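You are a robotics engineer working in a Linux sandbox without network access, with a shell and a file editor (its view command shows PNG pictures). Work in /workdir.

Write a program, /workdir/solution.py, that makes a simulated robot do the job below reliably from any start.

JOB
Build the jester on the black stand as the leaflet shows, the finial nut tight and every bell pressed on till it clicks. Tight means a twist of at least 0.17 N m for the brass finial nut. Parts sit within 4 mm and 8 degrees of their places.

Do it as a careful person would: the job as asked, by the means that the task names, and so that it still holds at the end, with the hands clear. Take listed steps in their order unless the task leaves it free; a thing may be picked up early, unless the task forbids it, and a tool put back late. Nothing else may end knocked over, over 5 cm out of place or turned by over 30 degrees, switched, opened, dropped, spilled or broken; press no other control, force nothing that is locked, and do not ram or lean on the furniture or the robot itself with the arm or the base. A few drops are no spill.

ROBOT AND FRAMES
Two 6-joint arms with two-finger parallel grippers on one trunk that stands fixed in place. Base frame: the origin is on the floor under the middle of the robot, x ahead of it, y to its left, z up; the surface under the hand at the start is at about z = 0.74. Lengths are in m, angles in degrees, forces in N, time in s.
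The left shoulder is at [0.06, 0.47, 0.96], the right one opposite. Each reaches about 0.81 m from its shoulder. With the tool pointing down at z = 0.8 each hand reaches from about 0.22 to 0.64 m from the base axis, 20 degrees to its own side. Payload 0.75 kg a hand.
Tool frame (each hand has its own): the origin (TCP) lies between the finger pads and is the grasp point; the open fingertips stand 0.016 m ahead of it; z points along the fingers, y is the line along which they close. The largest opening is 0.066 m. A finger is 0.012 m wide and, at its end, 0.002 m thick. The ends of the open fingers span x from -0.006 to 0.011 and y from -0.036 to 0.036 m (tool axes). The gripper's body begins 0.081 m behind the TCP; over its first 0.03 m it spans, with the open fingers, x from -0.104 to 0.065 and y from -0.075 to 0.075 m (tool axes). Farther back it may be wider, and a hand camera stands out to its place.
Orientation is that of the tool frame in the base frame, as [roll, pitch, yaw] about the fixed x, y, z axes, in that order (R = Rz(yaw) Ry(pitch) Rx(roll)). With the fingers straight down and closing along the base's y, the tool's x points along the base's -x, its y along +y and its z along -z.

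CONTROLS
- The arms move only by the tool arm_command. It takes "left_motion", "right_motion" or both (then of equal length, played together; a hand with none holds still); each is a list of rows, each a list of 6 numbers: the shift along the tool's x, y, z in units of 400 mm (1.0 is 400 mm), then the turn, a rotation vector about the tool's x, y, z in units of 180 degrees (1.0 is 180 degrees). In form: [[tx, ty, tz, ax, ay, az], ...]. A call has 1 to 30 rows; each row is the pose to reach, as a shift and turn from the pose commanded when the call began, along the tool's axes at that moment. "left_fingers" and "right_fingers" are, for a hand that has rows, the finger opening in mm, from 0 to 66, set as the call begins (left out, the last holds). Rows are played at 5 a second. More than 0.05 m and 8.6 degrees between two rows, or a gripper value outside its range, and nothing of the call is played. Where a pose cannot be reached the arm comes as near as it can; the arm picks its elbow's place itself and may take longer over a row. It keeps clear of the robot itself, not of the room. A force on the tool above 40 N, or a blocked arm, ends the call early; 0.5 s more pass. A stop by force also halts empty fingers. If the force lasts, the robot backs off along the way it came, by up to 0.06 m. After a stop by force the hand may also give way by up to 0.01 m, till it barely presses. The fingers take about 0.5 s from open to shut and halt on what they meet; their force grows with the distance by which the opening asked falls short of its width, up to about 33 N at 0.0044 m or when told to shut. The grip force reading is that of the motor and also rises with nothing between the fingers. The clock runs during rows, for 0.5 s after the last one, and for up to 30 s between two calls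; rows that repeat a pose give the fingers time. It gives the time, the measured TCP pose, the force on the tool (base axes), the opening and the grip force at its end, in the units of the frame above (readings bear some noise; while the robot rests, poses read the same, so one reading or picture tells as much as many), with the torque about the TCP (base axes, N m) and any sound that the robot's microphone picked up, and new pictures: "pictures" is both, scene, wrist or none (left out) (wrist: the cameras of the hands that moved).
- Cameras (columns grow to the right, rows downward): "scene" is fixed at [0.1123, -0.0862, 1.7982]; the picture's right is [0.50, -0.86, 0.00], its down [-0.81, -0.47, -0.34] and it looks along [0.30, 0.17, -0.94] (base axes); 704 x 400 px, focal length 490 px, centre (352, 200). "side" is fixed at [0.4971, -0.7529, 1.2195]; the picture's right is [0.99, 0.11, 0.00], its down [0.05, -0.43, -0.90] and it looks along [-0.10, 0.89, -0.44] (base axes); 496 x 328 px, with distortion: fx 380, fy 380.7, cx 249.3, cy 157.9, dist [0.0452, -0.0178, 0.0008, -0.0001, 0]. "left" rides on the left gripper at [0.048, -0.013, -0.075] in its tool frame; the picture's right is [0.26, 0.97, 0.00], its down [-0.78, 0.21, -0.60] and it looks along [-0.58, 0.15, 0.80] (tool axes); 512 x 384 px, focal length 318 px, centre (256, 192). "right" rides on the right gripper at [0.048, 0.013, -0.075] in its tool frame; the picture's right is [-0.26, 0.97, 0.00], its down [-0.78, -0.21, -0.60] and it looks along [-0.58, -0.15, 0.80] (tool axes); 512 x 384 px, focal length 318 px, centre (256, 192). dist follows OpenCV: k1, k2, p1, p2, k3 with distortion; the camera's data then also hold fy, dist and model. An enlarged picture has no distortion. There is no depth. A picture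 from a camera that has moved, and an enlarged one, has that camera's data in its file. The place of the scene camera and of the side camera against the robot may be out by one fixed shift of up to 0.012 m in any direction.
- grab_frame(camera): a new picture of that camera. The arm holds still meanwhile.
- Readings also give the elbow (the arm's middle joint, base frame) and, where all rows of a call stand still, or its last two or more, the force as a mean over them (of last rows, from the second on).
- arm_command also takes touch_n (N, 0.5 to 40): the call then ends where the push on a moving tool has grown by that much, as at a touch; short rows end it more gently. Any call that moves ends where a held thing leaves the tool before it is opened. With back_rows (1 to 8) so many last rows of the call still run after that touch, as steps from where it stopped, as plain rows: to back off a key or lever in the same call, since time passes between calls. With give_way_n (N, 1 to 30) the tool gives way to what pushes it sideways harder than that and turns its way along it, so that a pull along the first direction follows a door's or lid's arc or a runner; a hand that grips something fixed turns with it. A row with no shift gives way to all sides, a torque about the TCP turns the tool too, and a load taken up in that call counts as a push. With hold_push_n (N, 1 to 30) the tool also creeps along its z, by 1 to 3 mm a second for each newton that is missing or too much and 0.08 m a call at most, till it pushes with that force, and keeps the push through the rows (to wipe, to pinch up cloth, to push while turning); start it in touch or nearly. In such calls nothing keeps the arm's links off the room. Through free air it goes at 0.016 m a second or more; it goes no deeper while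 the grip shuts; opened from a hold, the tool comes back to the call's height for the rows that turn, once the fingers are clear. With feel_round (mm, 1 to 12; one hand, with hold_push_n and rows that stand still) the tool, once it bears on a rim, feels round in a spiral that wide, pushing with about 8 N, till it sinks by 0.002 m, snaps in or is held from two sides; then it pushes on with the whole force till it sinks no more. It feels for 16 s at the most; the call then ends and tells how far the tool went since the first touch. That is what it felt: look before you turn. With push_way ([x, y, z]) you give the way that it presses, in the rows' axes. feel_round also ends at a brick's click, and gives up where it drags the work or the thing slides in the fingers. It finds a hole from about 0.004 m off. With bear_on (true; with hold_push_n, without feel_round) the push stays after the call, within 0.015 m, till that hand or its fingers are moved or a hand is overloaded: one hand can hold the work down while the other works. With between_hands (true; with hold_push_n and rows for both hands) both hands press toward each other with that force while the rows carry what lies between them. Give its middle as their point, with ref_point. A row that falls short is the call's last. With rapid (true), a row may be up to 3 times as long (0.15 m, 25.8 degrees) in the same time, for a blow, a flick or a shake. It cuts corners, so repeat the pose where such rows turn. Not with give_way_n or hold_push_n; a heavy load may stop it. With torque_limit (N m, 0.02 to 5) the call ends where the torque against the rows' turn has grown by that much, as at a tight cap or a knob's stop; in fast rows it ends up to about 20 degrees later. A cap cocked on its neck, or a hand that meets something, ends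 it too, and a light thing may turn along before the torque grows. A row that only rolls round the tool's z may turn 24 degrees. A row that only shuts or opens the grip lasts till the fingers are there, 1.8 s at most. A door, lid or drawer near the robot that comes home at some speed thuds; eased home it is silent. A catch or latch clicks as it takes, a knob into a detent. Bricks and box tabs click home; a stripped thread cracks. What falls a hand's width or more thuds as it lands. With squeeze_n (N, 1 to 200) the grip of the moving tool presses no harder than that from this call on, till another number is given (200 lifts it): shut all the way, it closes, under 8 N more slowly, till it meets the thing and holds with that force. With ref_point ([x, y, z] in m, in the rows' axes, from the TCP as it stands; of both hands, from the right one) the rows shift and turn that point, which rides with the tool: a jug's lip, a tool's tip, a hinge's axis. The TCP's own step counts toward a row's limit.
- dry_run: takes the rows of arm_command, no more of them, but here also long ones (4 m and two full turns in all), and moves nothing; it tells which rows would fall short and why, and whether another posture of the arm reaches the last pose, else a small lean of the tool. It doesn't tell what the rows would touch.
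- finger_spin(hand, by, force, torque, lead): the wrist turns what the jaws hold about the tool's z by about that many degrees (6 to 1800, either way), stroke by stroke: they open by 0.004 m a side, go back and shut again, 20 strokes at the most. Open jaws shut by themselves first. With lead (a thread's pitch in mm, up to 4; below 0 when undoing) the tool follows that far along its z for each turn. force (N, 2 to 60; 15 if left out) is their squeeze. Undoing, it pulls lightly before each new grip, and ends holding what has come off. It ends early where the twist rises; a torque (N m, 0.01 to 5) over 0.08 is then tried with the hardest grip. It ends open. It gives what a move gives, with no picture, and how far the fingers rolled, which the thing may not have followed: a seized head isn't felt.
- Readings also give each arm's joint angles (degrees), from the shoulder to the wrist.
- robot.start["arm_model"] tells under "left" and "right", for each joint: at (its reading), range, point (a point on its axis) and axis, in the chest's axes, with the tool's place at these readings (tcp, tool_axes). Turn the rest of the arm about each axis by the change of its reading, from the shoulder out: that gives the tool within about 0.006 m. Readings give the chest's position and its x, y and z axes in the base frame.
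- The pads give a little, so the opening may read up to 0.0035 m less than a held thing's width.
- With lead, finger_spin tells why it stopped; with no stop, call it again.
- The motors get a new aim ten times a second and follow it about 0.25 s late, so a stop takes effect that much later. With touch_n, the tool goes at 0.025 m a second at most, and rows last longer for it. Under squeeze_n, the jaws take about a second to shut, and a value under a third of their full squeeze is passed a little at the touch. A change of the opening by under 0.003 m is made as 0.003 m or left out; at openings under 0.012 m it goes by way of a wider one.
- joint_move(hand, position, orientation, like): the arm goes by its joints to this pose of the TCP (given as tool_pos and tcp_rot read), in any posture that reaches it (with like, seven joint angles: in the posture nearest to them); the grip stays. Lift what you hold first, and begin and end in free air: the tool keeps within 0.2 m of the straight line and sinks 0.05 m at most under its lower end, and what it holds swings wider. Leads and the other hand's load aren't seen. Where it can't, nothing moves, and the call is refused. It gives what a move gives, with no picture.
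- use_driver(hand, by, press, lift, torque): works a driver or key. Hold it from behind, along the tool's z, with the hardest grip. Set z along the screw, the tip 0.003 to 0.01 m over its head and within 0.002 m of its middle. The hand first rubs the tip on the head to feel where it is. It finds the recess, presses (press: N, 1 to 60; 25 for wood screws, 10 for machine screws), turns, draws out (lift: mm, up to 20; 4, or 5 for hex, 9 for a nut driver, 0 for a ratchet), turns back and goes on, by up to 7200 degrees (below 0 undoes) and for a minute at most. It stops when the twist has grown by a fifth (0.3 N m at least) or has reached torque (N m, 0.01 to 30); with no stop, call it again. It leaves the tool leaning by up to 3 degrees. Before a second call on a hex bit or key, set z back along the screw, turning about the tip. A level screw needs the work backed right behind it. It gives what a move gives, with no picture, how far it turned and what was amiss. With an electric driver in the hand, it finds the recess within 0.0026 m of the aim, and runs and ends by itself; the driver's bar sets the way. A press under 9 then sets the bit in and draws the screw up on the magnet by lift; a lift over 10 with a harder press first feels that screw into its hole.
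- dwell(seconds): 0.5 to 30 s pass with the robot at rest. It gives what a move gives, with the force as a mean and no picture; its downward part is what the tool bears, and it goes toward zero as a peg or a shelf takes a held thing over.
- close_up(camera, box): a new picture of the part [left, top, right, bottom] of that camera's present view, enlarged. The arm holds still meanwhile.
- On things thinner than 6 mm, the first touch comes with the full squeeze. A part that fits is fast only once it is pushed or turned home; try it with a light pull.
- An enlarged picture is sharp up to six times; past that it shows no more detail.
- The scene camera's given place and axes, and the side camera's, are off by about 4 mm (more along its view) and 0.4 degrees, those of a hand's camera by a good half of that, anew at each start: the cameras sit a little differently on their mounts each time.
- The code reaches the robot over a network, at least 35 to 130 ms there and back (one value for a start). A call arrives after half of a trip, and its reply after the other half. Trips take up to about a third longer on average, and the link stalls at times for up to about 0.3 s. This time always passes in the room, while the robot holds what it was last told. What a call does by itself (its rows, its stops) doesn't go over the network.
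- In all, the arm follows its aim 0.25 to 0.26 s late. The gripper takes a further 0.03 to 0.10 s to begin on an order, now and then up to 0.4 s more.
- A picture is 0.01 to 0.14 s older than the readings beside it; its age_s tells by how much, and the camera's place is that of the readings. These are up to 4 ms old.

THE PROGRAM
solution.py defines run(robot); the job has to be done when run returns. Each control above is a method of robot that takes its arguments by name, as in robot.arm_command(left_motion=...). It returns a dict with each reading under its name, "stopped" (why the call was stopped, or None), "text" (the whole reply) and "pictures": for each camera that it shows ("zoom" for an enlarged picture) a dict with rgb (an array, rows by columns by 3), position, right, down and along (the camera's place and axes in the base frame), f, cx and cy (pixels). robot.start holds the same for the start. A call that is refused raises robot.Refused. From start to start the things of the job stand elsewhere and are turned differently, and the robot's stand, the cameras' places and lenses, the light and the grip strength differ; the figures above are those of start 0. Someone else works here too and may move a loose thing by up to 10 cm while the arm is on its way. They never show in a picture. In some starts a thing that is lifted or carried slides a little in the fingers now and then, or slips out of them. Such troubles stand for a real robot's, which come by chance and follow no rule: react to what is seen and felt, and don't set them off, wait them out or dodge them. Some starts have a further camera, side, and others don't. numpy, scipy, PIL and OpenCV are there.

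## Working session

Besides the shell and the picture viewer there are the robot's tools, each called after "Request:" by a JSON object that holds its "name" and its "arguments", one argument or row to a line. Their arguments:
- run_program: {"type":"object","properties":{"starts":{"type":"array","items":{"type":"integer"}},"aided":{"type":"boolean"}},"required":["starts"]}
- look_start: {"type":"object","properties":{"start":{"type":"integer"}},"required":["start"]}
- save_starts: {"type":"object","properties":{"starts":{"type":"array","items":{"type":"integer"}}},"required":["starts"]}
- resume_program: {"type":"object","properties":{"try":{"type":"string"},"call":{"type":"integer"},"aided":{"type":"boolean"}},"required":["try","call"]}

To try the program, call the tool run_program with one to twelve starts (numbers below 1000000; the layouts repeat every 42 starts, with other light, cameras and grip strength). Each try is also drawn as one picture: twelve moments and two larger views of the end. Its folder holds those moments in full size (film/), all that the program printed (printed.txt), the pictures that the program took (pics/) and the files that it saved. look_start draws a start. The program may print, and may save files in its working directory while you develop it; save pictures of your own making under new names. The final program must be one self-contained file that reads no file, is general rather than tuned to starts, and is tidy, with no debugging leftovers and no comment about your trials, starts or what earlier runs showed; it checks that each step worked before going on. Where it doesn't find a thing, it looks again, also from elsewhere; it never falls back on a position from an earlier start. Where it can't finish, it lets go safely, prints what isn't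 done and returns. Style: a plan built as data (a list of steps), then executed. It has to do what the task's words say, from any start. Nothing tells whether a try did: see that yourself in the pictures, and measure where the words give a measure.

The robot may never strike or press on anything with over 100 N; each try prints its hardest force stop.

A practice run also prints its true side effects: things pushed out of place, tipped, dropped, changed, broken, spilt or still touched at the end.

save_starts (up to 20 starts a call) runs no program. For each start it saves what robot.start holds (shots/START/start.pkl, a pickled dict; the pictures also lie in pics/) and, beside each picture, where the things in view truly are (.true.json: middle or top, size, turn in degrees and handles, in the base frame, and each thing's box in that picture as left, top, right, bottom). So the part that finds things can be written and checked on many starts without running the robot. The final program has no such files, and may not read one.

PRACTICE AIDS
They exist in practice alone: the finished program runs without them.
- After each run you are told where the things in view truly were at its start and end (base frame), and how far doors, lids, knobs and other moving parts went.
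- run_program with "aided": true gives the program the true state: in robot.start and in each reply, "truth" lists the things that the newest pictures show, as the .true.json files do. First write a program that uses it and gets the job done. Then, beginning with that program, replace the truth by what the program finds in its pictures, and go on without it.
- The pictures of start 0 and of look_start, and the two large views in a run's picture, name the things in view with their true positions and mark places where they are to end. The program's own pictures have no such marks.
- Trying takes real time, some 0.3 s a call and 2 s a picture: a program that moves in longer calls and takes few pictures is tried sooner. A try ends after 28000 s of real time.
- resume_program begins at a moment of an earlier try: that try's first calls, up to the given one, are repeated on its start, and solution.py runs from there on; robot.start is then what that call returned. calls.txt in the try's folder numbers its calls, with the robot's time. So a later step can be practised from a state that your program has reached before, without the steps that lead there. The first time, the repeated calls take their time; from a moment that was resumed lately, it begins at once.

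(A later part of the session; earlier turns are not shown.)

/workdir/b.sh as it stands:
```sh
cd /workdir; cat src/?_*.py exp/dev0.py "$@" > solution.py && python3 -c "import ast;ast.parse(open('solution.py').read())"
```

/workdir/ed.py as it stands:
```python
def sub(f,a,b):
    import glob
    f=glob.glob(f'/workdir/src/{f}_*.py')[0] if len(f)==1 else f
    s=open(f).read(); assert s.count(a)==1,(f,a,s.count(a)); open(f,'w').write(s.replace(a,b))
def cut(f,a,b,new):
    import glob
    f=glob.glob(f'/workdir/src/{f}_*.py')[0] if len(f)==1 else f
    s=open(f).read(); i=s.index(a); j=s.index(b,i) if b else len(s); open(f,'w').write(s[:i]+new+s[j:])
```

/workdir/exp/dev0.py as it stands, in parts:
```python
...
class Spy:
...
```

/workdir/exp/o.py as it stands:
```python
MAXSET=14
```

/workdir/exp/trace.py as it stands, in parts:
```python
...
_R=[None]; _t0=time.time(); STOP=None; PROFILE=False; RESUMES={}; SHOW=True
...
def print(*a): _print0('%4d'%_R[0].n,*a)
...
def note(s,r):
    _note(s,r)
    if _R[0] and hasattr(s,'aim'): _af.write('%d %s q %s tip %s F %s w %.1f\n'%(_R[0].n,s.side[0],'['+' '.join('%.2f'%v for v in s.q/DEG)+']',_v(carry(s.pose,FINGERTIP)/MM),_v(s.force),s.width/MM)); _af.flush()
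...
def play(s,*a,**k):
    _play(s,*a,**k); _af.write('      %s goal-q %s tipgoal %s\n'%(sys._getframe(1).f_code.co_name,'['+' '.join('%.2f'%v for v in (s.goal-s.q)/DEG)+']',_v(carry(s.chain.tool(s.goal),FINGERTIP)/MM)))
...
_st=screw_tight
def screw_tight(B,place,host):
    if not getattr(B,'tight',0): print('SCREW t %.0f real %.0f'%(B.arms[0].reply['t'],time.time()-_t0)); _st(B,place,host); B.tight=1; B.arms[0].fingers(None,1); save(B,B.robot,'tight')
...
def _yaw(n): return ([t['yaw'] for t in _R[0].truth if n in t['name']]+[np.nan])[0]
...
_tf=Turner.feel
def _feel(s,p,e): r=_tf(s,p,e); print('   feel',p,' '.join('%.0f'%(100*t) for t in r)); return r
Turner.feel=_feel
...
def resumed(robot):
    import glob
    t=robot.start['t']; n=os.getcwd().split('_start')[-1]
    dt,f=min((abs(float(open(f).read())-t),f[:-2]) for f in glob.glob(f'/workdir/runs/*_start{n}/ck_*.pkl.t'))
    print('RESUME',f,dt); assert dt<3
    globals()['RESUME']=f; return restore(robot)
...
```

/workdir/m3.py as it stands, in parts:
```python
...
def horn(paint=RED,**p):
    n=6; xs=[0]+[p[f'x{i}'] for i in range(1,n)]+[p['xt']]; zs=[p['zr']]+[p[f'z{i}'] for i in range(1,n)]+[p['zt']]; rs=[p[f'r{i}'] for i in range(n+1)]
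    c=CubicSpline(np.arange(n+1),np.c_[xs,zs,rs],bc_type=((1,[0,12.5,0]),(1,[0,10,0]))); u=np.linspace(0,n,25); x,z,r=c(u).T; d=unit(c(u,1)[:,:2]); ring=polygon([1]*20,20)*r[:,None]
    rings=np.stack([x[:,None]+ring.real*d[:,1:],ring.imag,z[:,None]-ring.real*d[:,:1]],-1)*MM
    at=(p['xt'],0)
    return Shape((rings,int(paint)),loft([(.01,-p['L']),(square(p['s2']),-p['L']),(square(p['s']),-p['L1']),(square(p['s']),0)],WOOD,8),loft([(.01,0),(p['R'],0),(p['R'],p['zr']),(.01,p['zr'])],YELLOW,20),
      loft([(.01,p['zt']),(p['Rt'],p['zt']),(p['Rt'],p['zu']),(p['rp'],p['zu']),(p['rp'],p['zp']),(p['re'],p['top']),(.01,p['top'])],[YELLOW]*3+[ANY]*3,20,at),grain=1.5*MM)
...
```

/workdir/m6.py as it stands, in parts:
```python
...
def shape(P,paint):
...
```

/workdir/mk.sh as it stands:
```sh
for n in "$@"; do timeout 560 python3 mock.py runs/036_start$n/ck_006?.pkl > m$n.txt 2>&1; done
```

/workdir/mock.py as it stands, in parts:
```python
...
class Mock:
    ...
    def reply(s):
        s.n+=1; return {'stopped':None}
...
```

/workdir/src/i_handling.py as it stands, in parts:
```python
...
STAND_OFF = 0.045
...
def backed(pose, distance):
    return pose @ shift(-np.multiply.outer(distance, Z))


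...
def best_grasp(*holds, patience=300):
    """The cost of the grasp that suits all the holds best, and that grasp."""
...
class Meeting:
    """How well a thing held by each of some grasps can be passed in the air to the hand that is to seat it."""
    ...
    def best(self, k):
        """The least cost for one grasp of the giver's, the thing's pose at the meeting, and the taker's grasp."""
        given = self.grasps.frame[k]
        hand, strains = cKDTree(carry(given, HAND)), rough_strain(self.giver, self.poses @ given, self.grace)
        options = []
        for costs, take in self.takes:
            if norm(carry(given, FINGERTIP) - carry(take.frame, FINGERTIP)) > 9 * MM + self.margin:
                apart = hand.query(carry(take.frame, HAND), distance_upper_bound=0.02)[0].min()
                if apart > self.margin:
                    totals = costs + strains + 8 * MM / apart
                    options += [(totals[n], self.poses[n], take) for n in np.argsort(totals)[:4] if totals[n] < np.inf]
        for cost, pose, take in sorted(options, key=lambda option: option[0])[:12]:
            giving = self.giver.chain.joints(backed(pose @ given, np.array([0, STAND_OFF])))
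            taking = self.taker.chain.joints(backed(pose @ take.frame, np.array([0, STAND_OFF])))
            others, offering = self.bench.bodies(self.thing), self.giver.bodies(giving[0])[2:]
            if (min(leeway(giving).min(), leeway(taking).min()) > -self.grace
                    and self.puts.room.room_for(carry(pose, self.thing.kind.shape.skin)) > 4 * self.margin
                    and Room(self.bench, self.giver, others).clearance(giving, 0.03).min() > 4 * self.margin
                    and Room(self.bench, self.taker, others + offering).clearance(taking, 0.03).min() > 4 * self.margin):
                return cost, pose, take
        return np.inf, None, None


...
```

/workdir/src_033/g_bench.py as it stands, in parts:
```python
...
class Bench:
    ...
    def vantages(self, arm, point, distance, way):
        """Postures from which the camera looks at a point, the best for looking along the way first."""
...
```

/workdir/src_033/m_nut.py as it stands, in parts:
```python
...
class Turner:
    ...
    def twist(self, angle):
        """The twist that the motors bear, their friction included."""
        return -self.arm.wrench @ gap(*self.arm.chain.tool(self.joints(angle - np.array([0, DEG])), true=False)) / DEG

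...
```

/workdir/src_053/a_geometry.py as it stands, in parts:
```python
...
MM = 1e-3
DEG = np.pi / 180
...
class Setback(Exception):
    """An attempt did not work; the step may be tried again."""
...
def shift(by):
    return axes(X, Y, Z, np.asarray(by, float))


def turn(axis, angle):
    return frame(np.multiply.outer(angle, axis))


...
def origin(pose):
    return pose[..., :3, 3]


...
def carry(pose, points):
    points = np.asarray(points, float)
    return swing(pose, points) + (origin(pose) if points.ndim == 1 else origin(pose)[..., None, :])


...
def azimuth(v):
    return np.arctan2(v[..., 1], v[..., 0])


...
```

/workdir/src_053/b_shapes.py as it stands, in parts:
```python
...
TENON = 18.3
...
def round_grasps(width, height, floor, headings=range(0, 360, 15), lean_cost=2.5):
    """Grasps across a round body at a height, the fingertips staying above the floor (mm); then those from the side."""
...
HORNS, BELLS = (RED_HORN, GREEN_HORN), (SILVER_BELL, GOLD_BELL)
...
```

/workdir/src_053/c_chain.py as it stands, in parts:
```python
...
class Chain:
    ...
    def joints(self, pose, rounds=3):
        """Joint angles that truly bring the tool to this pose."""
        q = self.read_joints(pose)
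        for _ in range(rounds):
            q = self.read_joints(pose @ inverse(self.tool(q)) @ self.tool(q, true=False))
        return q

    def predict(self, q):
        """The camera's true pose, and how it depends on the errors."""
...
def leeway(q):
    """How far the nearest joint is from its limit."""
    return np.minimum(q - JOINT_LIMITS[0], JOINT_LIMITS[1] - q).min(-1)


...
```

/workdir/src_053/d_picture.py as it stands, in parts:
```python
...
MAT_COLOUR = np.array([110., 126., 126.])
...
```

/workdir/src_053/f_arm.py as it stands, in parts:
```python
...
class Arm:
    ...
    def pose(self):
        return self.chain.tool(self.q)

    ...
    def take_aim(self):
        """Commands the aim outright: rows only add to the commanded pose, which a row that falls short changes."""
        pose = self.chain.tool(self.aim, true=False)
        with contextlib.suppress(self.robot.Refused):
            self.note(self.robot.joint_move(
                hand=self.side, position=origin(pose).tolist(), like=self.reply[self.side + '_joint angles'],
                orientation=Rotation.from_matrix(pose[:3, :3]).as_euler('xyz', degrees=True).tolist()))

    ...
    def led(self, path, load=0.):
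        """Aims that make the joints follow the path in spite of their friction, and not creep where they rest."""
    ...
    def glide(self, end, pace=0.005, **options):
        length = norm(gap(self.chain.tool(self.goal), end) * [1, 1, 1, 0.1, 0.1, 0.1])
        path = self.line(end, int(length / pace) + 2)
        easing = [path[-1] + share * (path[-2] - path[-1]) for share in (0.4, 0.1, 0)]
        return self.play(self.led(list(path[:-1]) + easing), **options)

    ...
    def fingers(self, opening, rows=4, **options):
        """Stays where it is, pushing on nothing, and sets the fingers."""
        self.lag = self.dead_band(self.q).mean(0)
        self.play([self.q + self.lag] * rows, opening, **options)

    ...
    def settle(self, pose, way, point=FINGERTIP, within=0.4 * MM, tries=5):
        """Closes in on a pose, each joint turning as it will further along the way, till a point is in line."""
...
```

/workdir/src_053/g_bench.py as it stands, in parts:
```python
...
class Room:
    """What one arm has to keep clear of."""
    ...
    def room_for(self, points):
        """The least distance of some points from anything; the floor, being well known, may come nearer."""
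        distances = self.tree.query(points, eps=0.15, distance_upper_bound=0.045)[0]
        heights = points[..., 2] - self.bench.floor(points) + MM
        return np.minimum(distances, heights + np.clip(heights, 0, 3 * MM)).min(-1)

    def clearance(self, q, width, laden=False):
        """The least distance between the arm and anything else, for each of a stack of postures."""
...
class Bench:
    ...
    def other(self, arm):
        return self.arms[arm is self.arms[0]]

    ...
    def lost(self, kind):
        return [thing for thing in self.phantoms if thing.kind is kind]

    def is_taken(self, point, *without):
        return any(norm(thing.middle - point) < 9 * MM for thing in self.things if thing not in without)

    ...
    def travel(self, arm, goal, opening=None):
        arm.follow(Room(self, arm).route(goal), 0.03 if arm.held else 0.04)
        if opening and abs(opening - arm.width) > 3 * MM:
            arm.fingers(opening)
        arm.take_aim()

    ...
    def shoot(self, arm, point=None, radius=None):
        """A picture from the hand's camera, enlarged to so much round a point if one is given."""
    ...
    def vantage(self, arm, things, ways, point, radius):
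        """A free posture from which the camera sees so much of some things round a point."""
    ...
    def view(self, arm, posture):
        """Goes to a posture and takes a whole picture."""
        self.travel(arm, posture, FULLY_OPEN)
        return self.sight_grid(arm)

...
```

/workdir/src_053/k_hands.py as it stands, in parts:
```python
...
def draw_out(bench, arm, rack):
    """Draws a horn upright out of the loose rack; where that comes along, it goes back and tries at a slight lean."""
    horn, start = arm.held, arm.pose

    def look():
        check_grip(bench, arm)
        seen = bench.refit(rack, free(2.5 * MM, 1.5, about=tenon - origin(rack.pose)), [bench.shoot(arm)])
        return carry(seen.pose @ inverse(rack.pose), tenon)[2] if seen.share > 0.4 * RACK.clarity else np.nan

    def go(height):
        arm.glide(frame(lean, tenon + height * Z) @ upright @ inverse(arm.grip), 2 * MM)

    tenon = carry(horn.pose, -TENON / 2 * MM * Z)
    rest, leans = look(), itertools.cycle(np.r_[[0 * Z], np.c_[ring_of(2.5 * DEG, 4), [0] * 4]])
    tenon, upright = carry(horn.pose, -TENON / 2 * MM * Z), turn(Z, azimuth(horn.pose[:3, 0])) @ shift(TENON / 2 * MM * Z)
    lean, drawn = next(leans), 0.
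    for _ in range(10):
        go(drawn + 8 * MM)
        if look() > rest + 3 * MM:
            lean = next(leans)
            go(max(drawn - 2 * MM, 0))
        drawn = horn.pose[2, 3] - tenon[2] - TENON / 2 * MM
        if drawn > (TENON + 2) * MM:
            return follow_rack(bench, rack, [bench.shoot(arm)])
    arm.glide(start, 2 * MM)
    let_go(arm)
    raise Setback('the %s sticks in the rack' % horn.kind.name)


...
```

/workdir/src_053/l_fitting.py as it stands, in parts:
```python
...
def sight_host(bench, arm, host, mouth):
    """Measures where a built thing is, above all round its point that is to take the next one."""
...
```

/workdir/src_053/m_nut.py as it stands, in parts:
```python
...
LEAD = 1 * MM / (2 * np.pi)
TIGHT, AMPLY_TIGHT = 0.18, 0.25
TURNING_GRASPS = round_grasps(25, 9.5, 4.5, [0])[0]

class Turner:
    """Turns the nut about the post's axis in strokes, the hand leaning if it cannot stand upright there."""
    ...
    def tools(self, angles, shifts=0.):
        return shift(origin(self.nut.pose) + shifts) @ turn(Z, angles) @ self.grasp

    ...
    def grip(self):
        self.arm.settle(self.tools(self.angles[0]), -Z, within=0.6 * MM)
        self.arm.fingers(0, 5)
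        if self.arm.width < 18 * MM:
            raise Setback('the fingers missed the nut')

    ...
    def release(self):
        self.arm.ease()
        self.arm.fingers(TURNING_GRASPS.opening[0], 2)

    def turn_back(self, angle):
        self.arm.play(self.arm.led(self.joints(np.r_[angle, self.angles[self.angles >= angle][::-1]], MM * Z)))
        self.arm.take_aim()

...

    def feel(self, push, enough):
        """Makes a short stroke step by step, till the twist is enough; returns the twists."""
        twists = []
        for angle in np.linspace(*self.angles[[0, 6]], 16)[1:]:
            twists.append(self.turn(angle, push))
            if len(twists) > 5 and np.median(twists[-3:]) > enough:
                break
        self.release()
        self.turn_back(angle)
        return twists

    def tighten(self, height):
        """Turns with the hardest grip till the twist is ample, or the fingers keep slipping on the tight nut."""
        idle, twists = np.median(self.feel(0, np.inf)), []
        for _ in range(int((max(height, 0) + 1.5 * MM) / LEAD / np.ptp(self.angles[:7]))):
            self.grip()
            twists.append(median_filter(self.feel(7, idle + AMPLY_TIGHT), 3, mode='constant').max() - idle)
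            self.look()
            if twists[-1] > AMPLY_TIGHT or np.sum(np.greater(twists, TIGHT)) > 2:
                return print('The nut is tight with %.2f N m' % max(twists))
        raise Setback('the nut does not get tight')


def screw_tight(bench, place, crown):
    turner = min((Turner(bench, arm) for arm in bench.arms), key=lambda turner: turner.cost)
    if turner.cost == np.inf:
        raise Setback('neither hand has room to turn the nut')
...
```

```bash
cd /workdir && python3 - <<'E'
from ed import *
sub('m','self.arm.fingers(0, 5)','self.arm.fingers(0, 5, squeeze_n=200)')
E
cat > exp/e_nut.py <<'E'
def run(robot):
    robot=_R[0]=Spy(robot); B=resumed(robot); B.setbacks=0; B.dice=np.random.default_rng(0)
    try:
        T=min((Turner(B,a) for a in B.arms),key=lambda t:t.cost); a=T.arm
        sight_host(B,a,T.crown,22*MM*Z)
        tool=T.tools(T.angles[0]); B.travel(a,a.chain.joints(backed(tool,STAND_OFF)),TURNING_GRASPS.opening[0]); a.glide(backed(tool,3*MM))
        print([t for t in robot.truth if 'nut' in t['name']])
        z=[None]
        def rel():
            r=_yaw('nut')-_yaw('stand')
            if z[0] is None: z[0]=r
            return (z[0]-r+180)%360-180
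        def look(n): T.look(); print('== %s -> nut %.1f'%(n,rel()))
        look('start')
        def steps(angles,push,see=False):
            out=[]
            for an in angles:
                t=T.turn(an,push); s='%.0f'%(100*t)
                if see: B.shoot(a); s+='@%.0f'%rel()
                out.append(s+'/%.0f'%a.force[2])
            print('   ',' '.join(out),'grip',a.reply[a.side+'_gripper_force'],a.width, 'z %.1f'%((a.pose[2,3]-T.tools(0)[2,3])/MM))
        A=T.angles
        def undo():
            a.play(a.led(T.joints(A[:6],MM*Z))); a.settle(T.tools(A[5]),-Z,within=.6*MM); a.fingers(0,5); T.turn(A[:5][::-1],4); T.release(); a.take_aim(); look('undo')
        def slow(push,see=False):
            T.grip(); steps(np.linspace(A[0],A[6],16)[1:],push,see); T.release(); T.turn_back(A[6]); look('slow %d'%push)
        def fast(push,n=13,k=1):
            T.grip(); print('   ',T.turn(A[:n:k],push)); T.release(); T.turn_back(A[n-1]); look('fast %d %d'%(push,n))
        def spin():
            a.settle(T.tools(A[4]),-Z,within=.6*MM); a.take_aim()
            r=robot.finger_spin(hand=a.side,by=120,force=60,torque=0.3); print(r['text'][:500]); a.note(r); a.take_aim(); T.release(); T.turn_back(A[4]); look('spin')
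        slow(7); slow(0); slow(3); fast(0); fast(4)
        undo(); slow(7,True); slow(7,True); slow(7)
        undo(); slow(0,True); slow(0); slow(0)
        undo(); slow(3,True); slow(3); slow(3)
        undo(); fast(4); fast(4); fast(4)
        undo(); fast(0); fast(0); fast(0)
        undo(); slow(14); slow(14); slow(14)
        undo(); spin(); spin()
    except Exception: print(traceback.format_exc())
E
sh b.sh exp/trace.py exp/o.py exp/e_nut.py
```

```text
(no output)
```

Request:
{"name": "resume_program", "arguments": {
  "try": "045_start21",
  "call": 1003,
  "aided": true
}}

```text
start 21: the program ran to its end; ended at 2357 s after 454 calls; force stops 0; side effects: js finial is still touched; picture: runs/054_start21/film.png
truly, at the start (base frame, m): black jester stand middle [0.452, 0.072, 0.827], turned -44.0 degrees; purple ruff middle [0.539, 0.389, 0.757], turned 104.0 degrees; yellow frill middle [0.385, 0.481, 0.754], turned -105.0 degrees; masked jester head middle [0.431, 0.241, 0.777], turned 165.0 degrees; harlequin crown middle [0.301, 0.098, 0.76], turned 67.0 degrees; red horn middle [0.585, -0.086, 0.756], turned -169.0 degrees; green horn middle [0.528, -0.33, 0.752], turned -119.0 degrees; red horn middle [0.594, -0.192, 0.753], turned -176.0 degrees; green horn middle [0.554, -0.174, 0.775], turned -150.0 degrees; brass finial nut middle [0.286, 0.434, 0.762], turned 22.0 degrees; silver bell middle [0.434, -0.322, 0.76], turned -163.0 degrees; gold bell middle [0.407, -0.05, 0.759], turned -178.0 degrees; silver bell middle [0.35, -0.061, 0.76], turned -147.0 degrees; gold bell middle [0.302, -0.142, 0.759], turned 51.0 degrees; silver bell middle [0.361, -0.301, 0.76], turned 177.0 degrees; gold bell middle [0.316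, -0.209, 0.759], turned -167.0 degrees
truly, at the end (base frame, m): black jester stand middle [0.452, 0.086, 0.831], turned -110.0 degrees; purple ruff middle [0.451, 0.087, 0.799], turned 69.0 degrees; yellow frill middle [0.452, 0.087, 0.813], turned 68.0 degrees; masked jester head middle [0.452, 0.085, 0.847], turned 65.0 degrees; harlequin crown middle [0.453, 0.083, 0.886], turned -25.0 degrees; red horn middle [0.585, -0.086, 0.756], turned -169.0 degrees; green horn middle [0.528, -0.33, 0.752], turned -119.0 degrees; red horn middle [0.594, -0.192, 0.753], turned -176.0 degrees; green horn middle [0.554, -0.174, 0.775], turned -150.0 degrees; brass finial nut middle [0.454, 0.082, 0.911], turned -61.0 degrees; silver bell middle [0.427, 0.139, 0.809], turned 115.0 degrees; gold bell middle [0.407, -0.05, 0.759], turned -178.0 degrees; silver bell middle [0.503, 0.111, 0.805], turned -153.0 degrees; gold bell middle [0.302, -0.142, 0.759], turned 51.0 degrees; silver bell middle [0.474, 0.035, 0.802], turned 39.0 degrees; gold bell middle [0.316, -0.208, 0.759], turned -167.0 degrees
```

```bash
cd /workdir; grep -v "look nut" runs/054_start21/log.txt | sed -e 's/look 180 lean 0 //' -e 's/\[[0-9. ]*\] TRUE/TRUE/' | cut -c1-260
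```

```text
   0 RESUME /workdir/runs/045_start21/ck_1003.pkl 0.0
1011    follow_host crown 0.45 [0.2 -0.4 -0.2 0.1 0.0 -0.0] #0
1011    sight_host crown 0.65 [-0.1 -0.1 -0.0 -0.0 0.0 0.1] #1
1011    sight_host crown 0.65 [-0.1 -0.1 -0.0 -0.0 0.0 0.1] #2
1015 [{'name': 'brass finial nut', 'centre': [0.444, 0.077, 0.907], 'size': [0.025, 0.025, 0.027], 'yaw': 10.0, 'tilt': 0, 'foot_top_z': [0.894, 0.921]}]
1016    h -0.01 turned 0.0 yaw -59.6 TRUE nut 10.0 crown 31.0 stand -56.0 #4
1016 == start -> nut 0.0
1033     21/5 19/12 19/8 15/16 18/11 20/12 23/5 17/9 20/10 16/14 7/15 8/8 7/7 9/9 9/4 grip 27.0 0.0239 z -1.7
1038    h 0.76 turned 0.6 yaw -60.3 TRUE nut 39.0 crown 31.0 stand -56.0 #6
1038 == slow 7 -> nut -29.0
1055     9/0 8/10 10/12 11/-1 14/0 13/0 15/13 15/-1 21/-0 21/3 27/-0 21/6 24/7 18/0 15/12 grip 26.7 0.0241 z -0.2
1060    h 0.25 turned 1.5 yaw -61.7 TRUE nut 8.0 crown 29.0 stand -56.0 #8
1060 == slow 0 -> nut 2.0
1079     14/2 17/15 17/13 21/5 25/3 14/13 12/9 18/11 19/6 15/2 19/3 21/11 26/4 12/11 14/1 grip 26.6 0.0238 z -3.6
1084    h 0.15 turned 1.1 yaw -62.9 TRUE nut 7.0 crown 28.0 stand -57.0 #10
1084 == slow 3 -> nut 2.0
1087     0.2498802796348196
1092    h 0.81 turned 5.1 yaw -68.0 TRUE nut -3.0 crown 23.0 stand -62.0 #12
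1092 == fast 0 13 -> nut 7.0
1095     0.30149823046536656
1100    h 0.42 turned 25.4 yaw -93.4 TRUE nut -29.0 crown -2.0 stand -88.0 #14
1100 == fast 4 13 -> nut 7.0
1108    h 0.88 turned -0.1 yaw -93.3 TRUE nut -29.0 crown -2.0 stand -88.0 #16
1108 == undo -> nut 7.0
1140     10@7/-9 24@6/1 23@6/8 16@6/8 21@7/2 18@7/2 19@7/5 23@7/2 21@7/2 24@7/4 24@7/6 24@7/4 18@7/0 1@8/-3 24@8/6 grip 26.8 0.0241 z -1.5
1145    h 0.56 turned 4.9 yaw -98.2 TRUE nut -34.0 crown -7.0 stand -92.0 #18
1145 == slow 7 -> nut 8.0
1177     18@8/12 22@7/9 19@7/7 19@7/7 20@7/8 16@7/6 17@7/15 12@7/15 19@7/12 25@7/9 24@7/4 21@7/11 16@9/10 20@11/15 20@14/11 grip 27.2 0.0238 z -5.1
1182    h 0.56 turned 0.2 yaw -98.4 TRUE nut -41.0 crown -7.0 stand -93.0 #20
1182 == slow 7 -> nut 14.0
1201     6/-3 18/3 21/7 20/3 19/2 22/1 19/0 27/5 20/6 23/6 19/7 20/-0 24/2 22/6 10/0 grip 27.0 0.0241 z -1.4
1206    h 0.48 turned 6.6 yaw -105.0 TRUE nut -48.0 crown -14.0 stand -99.0 #22
1206 == slow 7 -> nut 15.0
1215    h 0.78 turned -1.0 yaw -104.0 TRUE nut -47.0 crown -13.0 stand -98.0 #24
1215 == undo -> nut 15.0
1247     21@15/2 20@15/0 14@15/-0 19@15/2 23@15/0 22@15/-0 19@15/-0 23@14/6 21@14/-0 23@15/0 18@15/1 20@15/0 16@15/-0 17@15/3 27@15/1 grip 27.0 0.0241 z 1.6
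1252    h 0.79 turned 0.8 yaw -104.8 TRUE nut -48.0 crown -14.0 stand -99.0 #26
1252 == slow 0 -> nut 15.0
1271     15/-11 21/1 19/-0 15/0 22/1 24/2 26/-1 25/-1 25/-0 15/0 25/0 17/1 18/7 24/2 22/-0 grip 26.9 0.0241 z -0.1
1276    h 0.07 turned 2.4 yaw -107.2 TRUE nut -51.0 crown -16.0 stand -101.0 #28
1276 == slow 0 -> nut 16.0
1296     27/7 28/0 19/-0 19/0 15/-1 21/4 22/0 19/0 24/2 28/-0 24/-0 19/-0 23/0 24/0 23/0 grip 27.3 0.0241 z 0.4
1301    h 0.83 turned 3.8 yaw -111.0 TRUE nut -55.0 crown -20.0 stand -105.0 #30
1301 == slow 0 -> nut 16.0
1311    h 0.13 turned -0.1 yaw -110.9 TRUE nut -55.0 crown -20.0 stand -105.0 #32
1311 == undo -> nut 16.0
1347     17@15/2 23@15/5 26@16/6 14@16/14 17@16/5 18@16/9 18@16/14 22@16/5 21@16/8 23@16/5 23@16/8 17@16/2 20@16/3 23@16/7 20@16/6 grip 27.3 0.0241 z -1.4
1352    h 0.18 turned 1.0 yaw -111.9 TRUE nut -56.0 crown -21.0 stand -106.0 #34
1352 == slow 3 -> nut 16.0
1373     18/-3 23/4 31/1 29/-0 21/-1 15/-2 9/-6 23/2 25/1 28/-3 22/-6 22/0 24/-2 22/1 23/-2 grip 27.2 0.0241 z -0.8
1378    h -0.16 turned 2.8 yaw -114.7 TRUE nut -59.0 crown -24.0 stand -109.0 #36
1378 == slow 3 -> nut 16.0
1396     16/0 17/2 22/3 29/3 21/1 22/0 20/9 22/0 25/1 25/7 24/-0 23/8 18/7 15/9 18/0 grip 26.8 0.0239 z -2.1
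1401    h -0.01 turned 0.2 yaw -114.9 TRUE nut -60.0 crown -24.0 stand -109.0 #38
1401 == slow 3 -> nut 17.0
1411    h 0.08 turned -0.1 yaw -114.9 TRUE nut -59.0 crown -24.0 stand -109.0 #40
1411 == undo -> nut 16.0
1415     0.3387344219863504
1420    h 0.61 turned 1.5 yaw -116.4 TRUE nut -61.0 crown -25.0 stand -110.0 #42
1420 == fast 4 13 -> nut 17.0
1425     0.29569310309155805
1430    h 0.46 turned 2.0 yaw -118.4 TRUE nut -63.0 crown -28.0 stand -112.0 #44
1430 == fast 4 13 -> nut 17.0
1437     0.24931750770395167
1442    h 0.46 turned 0.4 yaw -118.8 TRUE nut -64.0 crown -28.0 stand -113.0 #46
1442 == fast 4 13 -> nut 17.0
1451    h 0.43 turned -12.4 yaw -106.5 TRUE nut -51.0 crown -16.0 stand -101.0 #48
1451 == undo -> nut 16.0
1457    >> 1457 stopped in row 13 (left hand): the held thing left the tool; the commanded pose is now the measured one
1457 Traceback (most recent call last):
  File "solution.py", line 3044, in run
    undo(); fast(0); fast(0); fast(0)
            ~~~~^^^
  File "solution.py", line 3035, in fast
    T.grip(); print('   ',T.turn(A[:n:k],push)); T.release(); T.turn_back(A[n-1]); look('fast %d %d'%(push,n))
                          ~~~~~~^^^^^^^^^^^^^^
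  File "solution.py", line 2551, in turn
    arm.play(arm.led(self.joints(angles, shifts), arm.load(PINCH, -push * Z)))
    ~~~~~~~~^^^^^^^^^^^^^^^^^^^^^^^^^^^^^^^^^^^^^^^^^^^^^^^^^^^^^^^^^^^^^^^^^^
  File "solution.py", line 2941, in play
    _play(s,*a,**k); _af.write('      %s goal-q %s tipgoal %s\n'%(sys._getframe(1).f_code.co_name,'['+' '.join('%.2f'%v for v in (s.goal-s.q)/DEG)+']',_v(carry(s.chain.tool(s.goal),FINGERTIP)/MM)))
    ~~~~~^^^^^^^^^^
  File "solution.py", line 993, in play
    raise Setback('the %s arm was stopped: %s' % (self.side, self.reply['stopped']))
<run_path>.Setback: the left arm was stopped: stopped in row 13 (left hand): the held thing left the tool; the commanded pose is now the measured one
```

```bash
cd /workdir && cat > q59.py <<'E'
import glob,re,sys,numpy as np
n=0
for f in sorted(glob.glob(sys.argv[1]+'/log.txt')):
    t=open(f).read()
    fe=[(float(m[0]),np.array(m[1].split(),float)) for m in re.findall(r'feel (\S+) ([-\d ]+)\n',t)]
    if not re.search(r'tight with',t) or not any(p==0 for p,a in fe): continue
    k=max(i for i,(p,a) in enumerate(fe) if p==0); idle=np.median(fe[k][1]); st=[a-idle for p,a in fe[k+1:]]
    al=np.concatenate(st); m=np.convolve(al,np.ones(4)/4,'valid'); n+=1
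    i=np.argmax(m>16); low=m[i:].min()
    if low<11.5 or al[-5:].mean()<17: print(f.split('/')[1],'low %.0f end %.0f:'%(low,al[-5:].mean()),' | '.join(' '.join('%.0f'%v for v in a) for a in st[-3:]))
print(n)
E
python3 q59.py 'runs/0[34]*'; grep -n "^10[12][0-9]\|^103[0-8]" runs/054_start21/arms.txt | cut -c1-200 | sed -n 6,32p; grep -c "left the tool" runs/045_start21/log.txt
```

```text
036_start2 low 12 end 15: 5 7 7 11 5 6 10 2 5 1 2 0 6 -2 -8 | 6 7 7 8 8 12 5 4 12 10 9 10 9 9 7 | 22 20 23 28 17 14 12 20 24 25 26 19 9 10 11
037_start12 low 10 end 16: 9 9 17 20 13 16 16 18 12 16 8 11 10 12 10 | 15 17 20 15 20 28 13 21 15 20 12 16 18 21 17 | 20 18 19 14 23 25 31 24 17 12 18 17 11 14 18
037_start14 low 12 end 12: 7 0 1 4 3 5 3 3 0 1 -1 4 0 -1 4 | 9 14 14 15 17 15 17 20 24 18 15 8 11 19 21 | 22 23 18 17 20 18 14 19 18 25 15 9 11 15 12
037_start16 low 14 end 16: 1 4 -1 4 1 -1 5 3 5 3 3 3 0 8 8 | 10 9 13 13 14 22 19 17 10 15 15 16 19 13 22 | 22 17 7 16 17 19 22 15 20 17 12 14 20 19 17
038_start18 low 13 end 14: 9 12 13 8 10 15 10 15 9 15 14 14 13 10 19 | 22 17 19 20 23 12 23 19 16 18 18 19 16 12 17 | 23 15 23 21 23 19 17 23 20 14 19 15 12 11 14
038_start43 low 6 end 11: 9 6 8 5 7 7 3 0 1 -3 3 1 1 0 4 | 19 20 17 19 20 13 21 12 13 14 13 3 9 7 6 | 32 20 20 22 13 13 15 12 15 17 17 13 11 4 11
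039_start43 low 12 end 12: 14 9 11 12 8 10 9 14 16 15 13 11 11 17 15 | 20 21 22 19 16 15 19 16 9 15 14 12 14 12 19 | 23 16 19 21 17 18 6 19 15 14 8 13 13 15 12
040_start51 low 11 end 15: 5 1 2 1 2 -3 1 3 4 0 -2 1 0 -1 3 | -4 3 9 9 4 11 7 13 13 14 17 15 18 22 14 | 15 17 15 8 15 22 18 14 14 7 10 12 17 22 12
040_start57 low 15 end 16: 2 -1 7 3 4 1 3 6 2 1 1 2 3 1 5 | 1 1 6 7 6 2 5 6 10 10 8 14 15 20 19 | 21 17 20 14 17 20 15 22 17 13 18 18 10 17 15
040_start84 low 10 end 17: 2 4 3 4 2 0 3 6 4 0 5 8 9 8 11 | 13 7 13 16 21 23 24 18 21 18 19 17 16 23 23 | 12 13 7 12 13 10 17 20 16 21 20 21 16 14 15
046_start127 low 11 end 16: 8 18 22 22 20 17 16 19 15 6 15 17 22 21 22 | 24 20 18 19 17 19 20 15 13 21 15 6 7 16 15 | 22 23 23 15 13 22 17 18 16 16 15 12 13 18 22
046_start27 low 10 end 18: 0 1 3 -3 -2 0 0 2 5 5 1 8 3 7 6 | 11 9 14 12 9 17 20 19 21 20 23 21 20 21 23 | 27 4 20 7 8 21 26 26
047_start32 low 11 end 19: 11 14 14 16 17 17 20 25 20 18 21 21 21 16 20 | 10 17 16 18 13 12 11 23 21 15 12 21 21 23 22 | 21 19 16 14 13 5 13 21 26 22 20 18 24 15 19
047_start34 low 12 end 16: 7 -11 8 9 14 10 11 15 19 19 19 17 15 19 12 | 18 22 29 24 13 16 17 19 14 8 15 17 8 10 13 | 15 18 23 26 20 15 16 13 18 14 14 13 20 16 16
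047_start37 low 15 end 16: 3 -2 2 6 5 4 8 9 12 14 15 15 16 19 22 | 17 15 13 15 18 17 25 17 20 19 17 17 16 17 17 | 26 14 16 16 22 22 16 17 23 18 15 16 14 18 17
101
16:1018 l q [-47.55 44.97 48.55 5.21 86.92 -89.48] tip [454.6 71.5 898.1] F [-8.0 8.3 -2.1] w 24.1
18:1019 l q [-47.57 45.35 47.88 5.26 87.48 -86.88] tip [454.7 71.4 897.9] F [-11.0 11.2 4.6] w 24.1
20:1020 l q [-47.60 45.49 47.74 5.43 87.56 -83.64] tip [454.8 71.7 897.3] F [3.6 -4.9 12.3] w 24.1
22:1021 l q [-47.58 45.45 47.84 5.39 87.48 -81.23] tip [454.8 71.9 897.1] F [1.7 -1.6 8.2] w 24.1
24:1022 l q [-47.59 45.51 47.87 5.49 87.37 -77.97] tip [455.0 72.1 896.4] F [8.0 -8.5 15.8] w 24.1
26:1023 l q [-47.63 45.44 48.07 5.48 87.18 -74.93] tip [454.6 71.9 896.1] F [6.6 -7.0 11.3] w 24.1
28:1024 l q [-47.66 45.41 48.16 5.50 87.17 -72.17] tip [454.2 72.2 895.9] F [6.0 -6.7 11.8] w 23.9
30:1025 l q [-47.64 45.44 48.14 5.46 87.20 -68.95] tip [454.1 72.5 895.7] F [-0.1 0.7 5.0] w 23.9
32:1026 l q [-47.64 45.42 48.19 5.57 87.10 -66.28] tip [454.5 72.7 895.6] F [5.1 -5.1 9.0] w 23.9
34:1027 l q [-47.66 45.51 48.12 5.65 87.07 -63.02] tip [454.6 72.7 895.1] F [6.8 -6.5 9.8] w 23.8
36:1028 l q [-47.67 45.47 48.34 5.61 86.86 -59.95] tip [454.4 72.8 894.3] F [9.6 -11.1 14.0] w 23.9
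38:1029 l q [-47.66 45.11 48.54 5.64 86.71 -56.83] tip [454.6 73.0 896.7] F [10.0 -11.1 14.8] w 23.8
40:1030 l q [-47.65 45.16 48.43 5.59 86.83 -53.21] tip [454.4 73.2 896.8] F [0.3 0.4 7.7] w 23.9
42:1031 l q [-47.65 45.17 48.41 5.58 86.85 -50.41] tip [454.4 73.4 896.8] F [0.0 0.9 7.2] w 23.9
44:1032 l q [-47.62 45.10 48.55 5.51 86.71 -47.59] tip [454.4 73.5 896.7] F [1.8 -1.7 9.0] w 23.9
46:1033 l q [-47.63 45.13 48.50 5.53 86.74 -44.70] tip [454.4 73.6 896.7] F [-5.7 7.3 4.1] w 23.9
48:1034 l q [-47.67 45.17 48.42 5.60 86.84 -44.63] tip [454.3 73.6 896.7] F [-2.7 2.7 -0.3] w 23.9
50:1035 l q [-47.68 45.15 48.46 5.60 86.82 -44.64] tip [454.2 73.6 896.7] F [-3.4 3.1 -1.8] w 35.0
52:1036 l q [-47.58 45.07 48.22 5.42 87.22 -89.20] tip [455.0 71.7 898.8] F [3.2 -2.8 0.1] w 35.0
54:1037 l q [-47.58 45.08 48.21 5.42 87.23 -89.30] tip [455.0 71.7 898.8] F [3.0 -2.9 -0.6] w 35.0
0
```

```bash
cd /workdir && python3 - <<'E'
from ed import *
sub('m','TIGHT, AMPLY_TIGHT = 0.18, 0.25','SNUG, TIGHT, AMPLY_TIGHT = 0.15, 0.18, 0.26')
sub('m','round_grasps(25, 9.5, 4.5, [0])','round_grasps(25, 10, 5.5, [0])')
cut('m','    def feel(self','def screw_tight','''    def feel(self, push, enough):
        """Makes a short stroke step by step, till the twist is enough; returns its running means over five steps."""
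        twists = []
        for angle in np.linspace(*self.angles[[0, 6]], 16)[1:]:
            twists.append(self.turn(angle, push))
            if len(twists) > 5 and np.mean(twists[-5:]) > enough:
                break
        self.release()
        self.turn_back(angle)
        return np.convolve(twists, np.full(5, 0.2), 'valid')

    def tighten(self, height):
        """Turns with the hardest grip till a stroke ends on an ample twist.
        Less will do where the fingers keep slipping on the nut, or the stand turns along."""
        idle, enough = self.feel(0, np.inf).mean(), AMPLY_TIGHT
        for _ in range(int((max(height, 0) + 2 * MM) / LEAD / np.ptp(self.angles[:7]))):
            self.grip()
            twists, turned = self.feel(5, idle + enough) - idle, self.look()[1]
            if twists[-1] > enough:
                return print('The nut is tight with %.2f N m' % twists[-1])
            if twists.max() > SNUG:
                enough = TIGHT if turned > 12 * DEG else max(TIGHT, enough - 0.02)
        raise Setback('the nut does not get tight')


''')
E
grep -n "median_filter" src/*.py; head -32 src/a_geometry.py
python3 - <<'E'
s=open('/workdir/exp/trace.py').read()
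s=s.replace("def _feel(s,p,e): r=_tf(s,p,e); print('   feel',p,' '.join('%.0f'%(100*t) for t in r)); return r","""_tt=Turner.turn; _tw=[]
def _turn(s,a,p): r=_tt(s,a,p); _tw.append(r); return r
Turner.turn=_turn
def _feel(s,p,e): _tw.clear(); r=_tf(s,p,e); print('   feel',p,' '.join('%.0f'%(100*t) for t in _tw)); return r""")
open('/workdir/exp/trace.py','w').write(s)
E
grep -n "Turner\|twist\|tight" mock.py; grep -n "truth" exp/trace.py | cut -c1-160
```

```text
src/a_geometry.py:11:from scipy.ndimage import gaussian_filter1d, maximum_filter1d, median_filter
"""Builds the jester on its stand, step by step as the leaflet shows."""
import contextlib
import functools
import itertools
from dataclasses import dataclass

import cv2
import numpy as np
from numpy.linalg import norm
from scipy.interpolate import CubicSpline
from scipy.ndimage import gaussian_filter1d, maximum_filter1d, median_filter
from scipy.spatial import cKDTree
from scipy.spatial.transform import Rotation

MM = 1e-3
DEG = np.pi / 180
X, Y, Z = np.eye(3)
TABLE_Z = 0.740
MAT_Z = 0.749
MAT_HALF = np.array([0.16, 0.40])
FULLY_OPEN = 0.066


class Setback(Exception):
    """An attempt did not work; the step may be tried again."""


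class NoWay(Setback):
    """No free way was found for an arm, so it has not moved."""


# ---------------------------------------------------------------- frames
38:_t=Turner.turn
43:Turner.turn=tt
45:Turner.look=lk
90:def _yaw(n): return ([t['yaw'] for t in _R[0].truth if n in t['name']]+[np.nan])[0]
```

```bash
cd /workdir && sed -i 's/, median_filter$//' src/a_geometry.py && awk 'length>120 {print FILENAME": "FNR": "length; print p; print} {p=$0}' src/?_*.py; sed -n 36,46p mock.py
```

```text
src/b_shapes.py: 139: 124
    def arc(start, end, count, rise=0.):
        return [((radius + rise) * np.cos(a), middle + (radius + rise) * np.sin(a)) for a in np.linspace(start, end, count)]
src/b_shapes.py: 144: 125
    return Shape(loft([(0.01, 4), (2.5, 0), (6.25, 0), (6.25, 4)] + body, paint, 24),
                 *[(carry(turn(Z, heading * DEG), slit), DARK) for heading in slits], grain=1.5 * MM, middle=middle * MM * Z)
src/b_shapes.py: 149: 121
    """Middle, direction and radius (mm) of a horn, from its foot (0) to its tip (8)."""
    knots = [(0, 0, 3.45, 8.4), (0.5, 0, 11.5, 8.6), (3.8, 0, 20.7, 8.3), (9.25, 0, 29.05, 7.65), (17.25, 0, 35.5, 7.05),
src/c_chain.py: 118: 122
    """How awkward a posture is; infinite where it lies beyond the limits by more than the grace."""
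    cost = (42 * DEG / q[..., 2]) ** 5 + (q[..., 3] / 1.6) ** 2 + (q[..., 5] / 2.8) ** 2 + np.exp(-leeway(q) / (12 * DEG))
src/d_picture.py: 91: 121
        colours = sample(self.rgb, self.project(places))
        return MAT_COLOUR / np.median(colours[colours[:, 1] > 0.6 * np.percentile(colours[colours[:, 1] > 0, 1], 75)], 0)
src/g_bench.py: 49: 121
                travelled = abs((some[:, None] - ends) * [0.5, 0.5, 0.35, 0.15, 0.2, 0.03]).max(-1)
                if (self.clearance(some, width, True) < np.minimum(margin, (end_rooms + 0.25 * travelled).min(1))).any():
src/g_bench.py: 245: 123
        ways = swing(tool_axes(azimuth(point - arm.chain.shoulder) + np.array([-48, 48]) * DEG, tilt * DEG), Z)
        return tuple(zip(*[(self.view(arm, self.vantage(arm, [thing], way, point, radius)), self.shoot(arm, point, radius))
src/h_search.py: 168: 121
                seen.share *= not self.bench.is_taken(carry(seen.pose, kind.shape.middle))
                seen.share *= 0.7 ** sum(norm(origin(lost.pose - seen.pose)) < 12 * MM for lost in self.bench.lost(kind))
src/i_handling.py: 140: 121
                    and Room(self.bench, self.giver, others).clearance(giving, 0.03).min() > 4 * self.margin
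                    and Room(self.bench, self.taker, others + offering).clearance(taking, 0.03).min() > 4 * self.margin):
src/j_survey.py: 97: 124
                break
        if seen.share < 0.25 * kind.clarity or kind in BELLS and bench.is_taken(carry(seen.pose, kind.shape.middle), thing):
src/k_hands.py: 110: 122
    rest, leans = look(), itertools.cycle(np.r_[[0 * Z], np.c_[ring_of(2.5 * DEG, 4), [0] * 4]])
    tenon, upright = carry(horn.pose, -TENON / 2 * MM * Z), turn(Z, azimuth(horn.pose[:3, 0])) @ shift(TENON / 2 * MM * Z)
src/k_hands.py: 310: 124
        if kind in HORNS and cheapest(ways)[0] > DETOUR:
            ways += [(*best_grasp(picks[giver], Meeting(bench, thing, kind.grasps, puts[taker]), patience=50), giver, taker)
src/l_fitting.py: 196: 121
                ways = swing(tool_axes(azimuth(mouth - origin(camera)) + np.array([-aside, aside]) * DEG, 59 * DEG), Z)
                self.vantages.append(self.bench.vantage(other, [self.host, self.thing], ways, mouth + 8 * MM * Z, 0.018))
        for q in s.vantages: w=m-origin(s.bench.other(s.arm).chain.predict(q)[0]); print(' witness az %.0f el %.0f d %.2f'%(wrapped(azimuth(v)-azimuth(w))/DEG,np.arcsin(-unit(w)[2])/DEG,norm(w)),end='')
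Guide.take_bearings=tb
_t=Turner.turn
def tt(s,a,p):
    r=_t(s,a,p)
    if np.size(a)>1: s.nut.pose=shift(-LEAD*np.ptp(a)*Z)@s.nut.pose
    return .3*(p>5)
Turner.turn=tt
def lk(s): return s.nut.pose[2,3]-s.crown.pose[2,3]-.022,0
Turner.look=lk
G['follow_face']=lambda *a:None
```

```bash
cd /workdir && sed -n 149,152p src/b_shapes.py; sed -n 96,101p src/j_survey.py; sed -n 166,170p src/h_search.py; python3 - <<'E'
from ed import *
sub('b','''        return [((radius + rise) * np.cos(a), middle + (radius + rise) * np.sin(a)) for a in np.linspace(start, end, count)]
''','''        return [((radius + rise) * np.cos(a), middle + (radius + rise) * np.sin(a))
                for a in np.linspace(start, end, count)]
''')
sub('b','''for heading in slits], grain=1.5 * MM, middle''','''for heading in slits],
                 grain=1.5 * MM, middle''')
sub('c',''' + (q[..., 5] / 2.8) ** 2 + np.exp(-leeway(q) / (12 * DEG))
    return np.where(leeway(q) > -grace, cost, np.inf)''',''' + (q[..., 5] / 2.8) ** 2
    return np.where(leeway(q) > -grace, cost + np.exp(-leeway(q) / (12 * DEG)), np.inf)''')
sub('d','''        return MAT_COLOUR / np.median(colours[colours[:, 1] > 0.6 * np.percentile(colours[colours[:, 1] > 0, 1], 75)], 0)
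''','''        greens = colours[:, 1]
        return MAT_COLOUR / np.median(colours[greens > 0.6 * np.percentile(greens[greens > 0], 75)], 0)
''')
sub('g','''                if (self.clearance(some, width, True) < np.minimum(margin, (end_rooms + 0.25 * travelled).min(1))).any():
''','''                wanted = np.minimum(margin, (end_rooms + 0.25 * travelled).min(1))
                if (self.clearance(some, width, True) < wanted).any():
''')
sub('g','''        return tuple(zip(*[(self.view(arm, self.vantage(arm, [thing], way, point, radius)), self.shoot(arm, point, radius))
                           for way in ways]))''','''        return tuple(zip(*[(self.view(arm, self.vantage(arm, [thing], way, point, radius)),
                            self.shoot(arm, point, radius)) for way in ways]))''')
sub('h','''                seen.share *= 0.7 ** sum(norm(origin(lost.pose - seen.pose)) < 12 * MM for lost in self.bench.lost(kind))
''','''                seen.share *= 0.7 ** sum(norm(origin(lost.pose - seen.pose)) < 0.012 for lost in self.bench.lost(kind))
''')
sub('i','''            if (min(leeway(giving).min(), leeway(taking).min()) > -self.grace
                    and self.puts.room.room_for(carry(pose, self.thing.kind.shape.skin)) > 4 * self.margin
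                    and Room(self.bench, self.giver, others).clearance(giving, 0.03).min() > 4 * self.margin
                    and Room(self.bench, self.taker, others + offering).clearance(taking, 0.03).min() > 4 * self.margin):
''','''            wide = 4 * self.margin
            if (min(leeway(giving).min(), leeway(taking).min()) > -self.grace
                    and self.puts.room.room_for(carry(pose, self.thing.kind.shape.skin)) > wide
                    and Room(self.bench, self.giver, others).clearance(giving, 0.03).min() > wide
                    and Room(self.bench, self.taker, others + offering).clearance(taking, 0.03).min() > wide):
''')
sub('j','''        if seen.share < 0.25 * kind.clarity or kind in BELLS and bench.is_taken(carry(seen.pose, kind.shape.middle), thing):
''','''        is_another = kind in BELLS and bench.is_taken(carry(seen.pose, kind.shape.middle), thing)
        if seen.share < 0.25 * kind.clarity or is_another:
''')
sub('k','''    tenon, upright = carry(horn.pose, -TENON / 2 * MM * Z), turn(Z, azimuth(horn.pose[:3, 0])) @ shift(TENON / 2 * MM * Z)
''','''    tenon = carry(horn.pose, -TENON / 2 * MM * Z)
    upright = turn(Z, azimuth(horn.pose[:3, 0])) @ shift(TENON / 2 * MM * Z)
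''')
sub('k','''            ways += [(*best_grasp(picks[giver], Meeting(bench, thing, kind.grasps, puts[taker]), patience=50), giver, taker)
                     for giver, taker in itertools.permutations(bench.arms) if picks[giver].costs.min() < np.inf]
''','''            for giver, taker in itertools.permutations(bench.arms):
                if picks[giver].costs.min() < np.inf:
                    meeting = Meeting(bench, thing, kind.grasps, puts[taker])
                    ways.append((*best_grasp(picks[giver], meeting, patience=50), giver, taker))
''')
sub('l','''                self.vantages.append(self.bench.vantage(other, [self.host, self.thing], ways, mouth + 8 * MM * Z, 0.018))
                camera = other.chain.predict(self.vantages[-1])[0]
''','''                posture = self.bench.vantage(other, [self.host, self.thing], ways, mouth + 8 * MM * Z, 0.018)
                self.vantages.append(posture)
                camera = other.chain.predict(posture)[0]
''')
E
sed -i 's/.3\*(p>5)/.3*(p>4.5)/' mock.py
```

```text
    knots = [(0, 0, 3.45, 8.4), (0.5, 0, 11.5, 8.6), (3.8, 0, 20.7, 8.3), (9.25, 0, 29.05, 7.65), (17.25, 0, 35.5, 7.05),
             (25.4, 0, 40.5, 6.45), (33.15, 0, 45.75, 5.85), (38.15, 0, 52.55, 5), (38.85, 0, 58.5, 4.65)]
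    line = CubicSpline(range(9), knots, bc_type=((1, [0, 0, 8.5, 0]), (1, [0, 0, 6.5, -0.4])))
    return line(u)[:, :3], unit(line(u, 1)[:, :3]), line(u)[:, 3]
                break
        if seen.share < 0.25 * kind.clarity or kind in BELLS and bench.is_taken(carry(seen.pose, kind.shape.middle), thing):
            break
        thing.pose = seen.pose
        if seen.share > 0.62 * kind.clarity and norm(thing.middle - before) < 6 * MM:
            return
                seen.share *= 0.85 ** len(tried) * ramp(seen.length, 0.012, 0.04)
                seen.share *= not self.bench.is_taken(carry(seen.pose, kind.shape.middle))
                seen.share *= 0.7 ** sum(norm(origin(lost.pose - seen.pose)) < 12 * MM for lost in self.bench.lost(kind))
                tried.append(place)
                fits.append(seen)
```

```bash
cd /workdir && python3 - <<'E'
from ed import *
sub('b','''(9.25, 0, 29.05, 7.65), (17.25, 0, 35.5, 7.05),
             (25.4, 0, 40.5, 6.45), (33.15, 0, 45.75, 5.85), (38.15, 0, 52.55, 5), (38.85, 0, 58.5, 4.65)]''','''
             (9.25, 0, 29.05, 7.65), (17.25, 0, 35.5, 7.05), (25.4, 0, 40.5, 6.45),
             (33.15, 0, 45.75, 5.85), (38.15, 0, 52.55, 5), (38.85, 0, 58.5, 4.65)]''')
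E
sed -i 's/ *$//' src/?_*.py; awk 'length>120' src/?_*.py | wc -l; (sh mk.sh 3 &  sh mk.sh 2; wait); tail -3 m3.txt m2.txt 2>/dev/null || (tail -n 3 m3.txt; tail -n 3 m2.txt); grep -c Setback m2.txt m3.txt; sh b.sh exp/trace.py exp/o.py; python3 -c "
import random
r=random.SystemRandom()
print([l+42*r.randrange(5,2000) for l in (2,22,1,3,5,7,16,27)])"
```

```text
0
Done: leave the rack where it stood

calls 1287 197s
Not done: leave the rack where it stood

calls 1358 139s
m2.txt:12
m3.txt:0
[3194, 22030, 60103, 16551, 68927, 30541, 46888, 46395]
```

```bash
cd /workdir && tail -n 24 m2.txt | cut -c1-200
```

```text
    [ relay:200 < make_handier:296 < fetch:322 < fit_one:110 < persist:194 < <genexpr>:206 ]Setback: neither hand can get hold of the red horn

    [ relay:200 < make_handier:296 < fetch:322 < fit_one:110 < persist:194 < <genexpr>:206 ]Setback: neither hand can get hold of the red horn

    [ relay:200 < make_handier:296 < fetch:322 < fit_one:110 < persist:194 < <genexpr>:206 ]Setback: neither hand can get hold of the red horn

    [ relay:200 < make_handier:296 < fetch:322 < fit_one:110 < persist:194 < <genexpr>:206 ]Setback: neither hand can get hold of the red horn

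    [ relay:200 < make_handier:296 < fetch:322 < fit_one:110 < persist:194 < <genexpr>:206 ]Setback: neither hand can get hold of the red horn

    [ relay:200 < make_handier:296 < fetch:322 < fit_one:110 < persist:194 < <genexpr>:206 ]Setback: neither hand can get hold of the red horn

    [ relay:200 < make_handier:296 < fetch:322 < fit_one:110 < persist:194 < <genexpr>:206 ]Setback: neither hand can get hold of the red horn

    [ relay:200 < make_handier:296 < fetch:322 < fit_one:110 < persist:194 < <genexpr>:206 ]Setback: neither hand can get hold of the red horn

    [ relay:200 < make_handier:296 < fetch:322 < fit_one:110 < persist:194 < <genexpr>:206 ]Setback: neither hand can get hold of the red horn

    [ relay:200 < make_handier:296 < fetch:322 < fit_one:110 < persist:194 < <genexpr>:206 ]Setback: neither hand can get hold of the red horn
Not done: stand the horns in the crown
Not done: press the gold bells on the horns
Not done: leave the rack where it stood

calls 1358 139s
```

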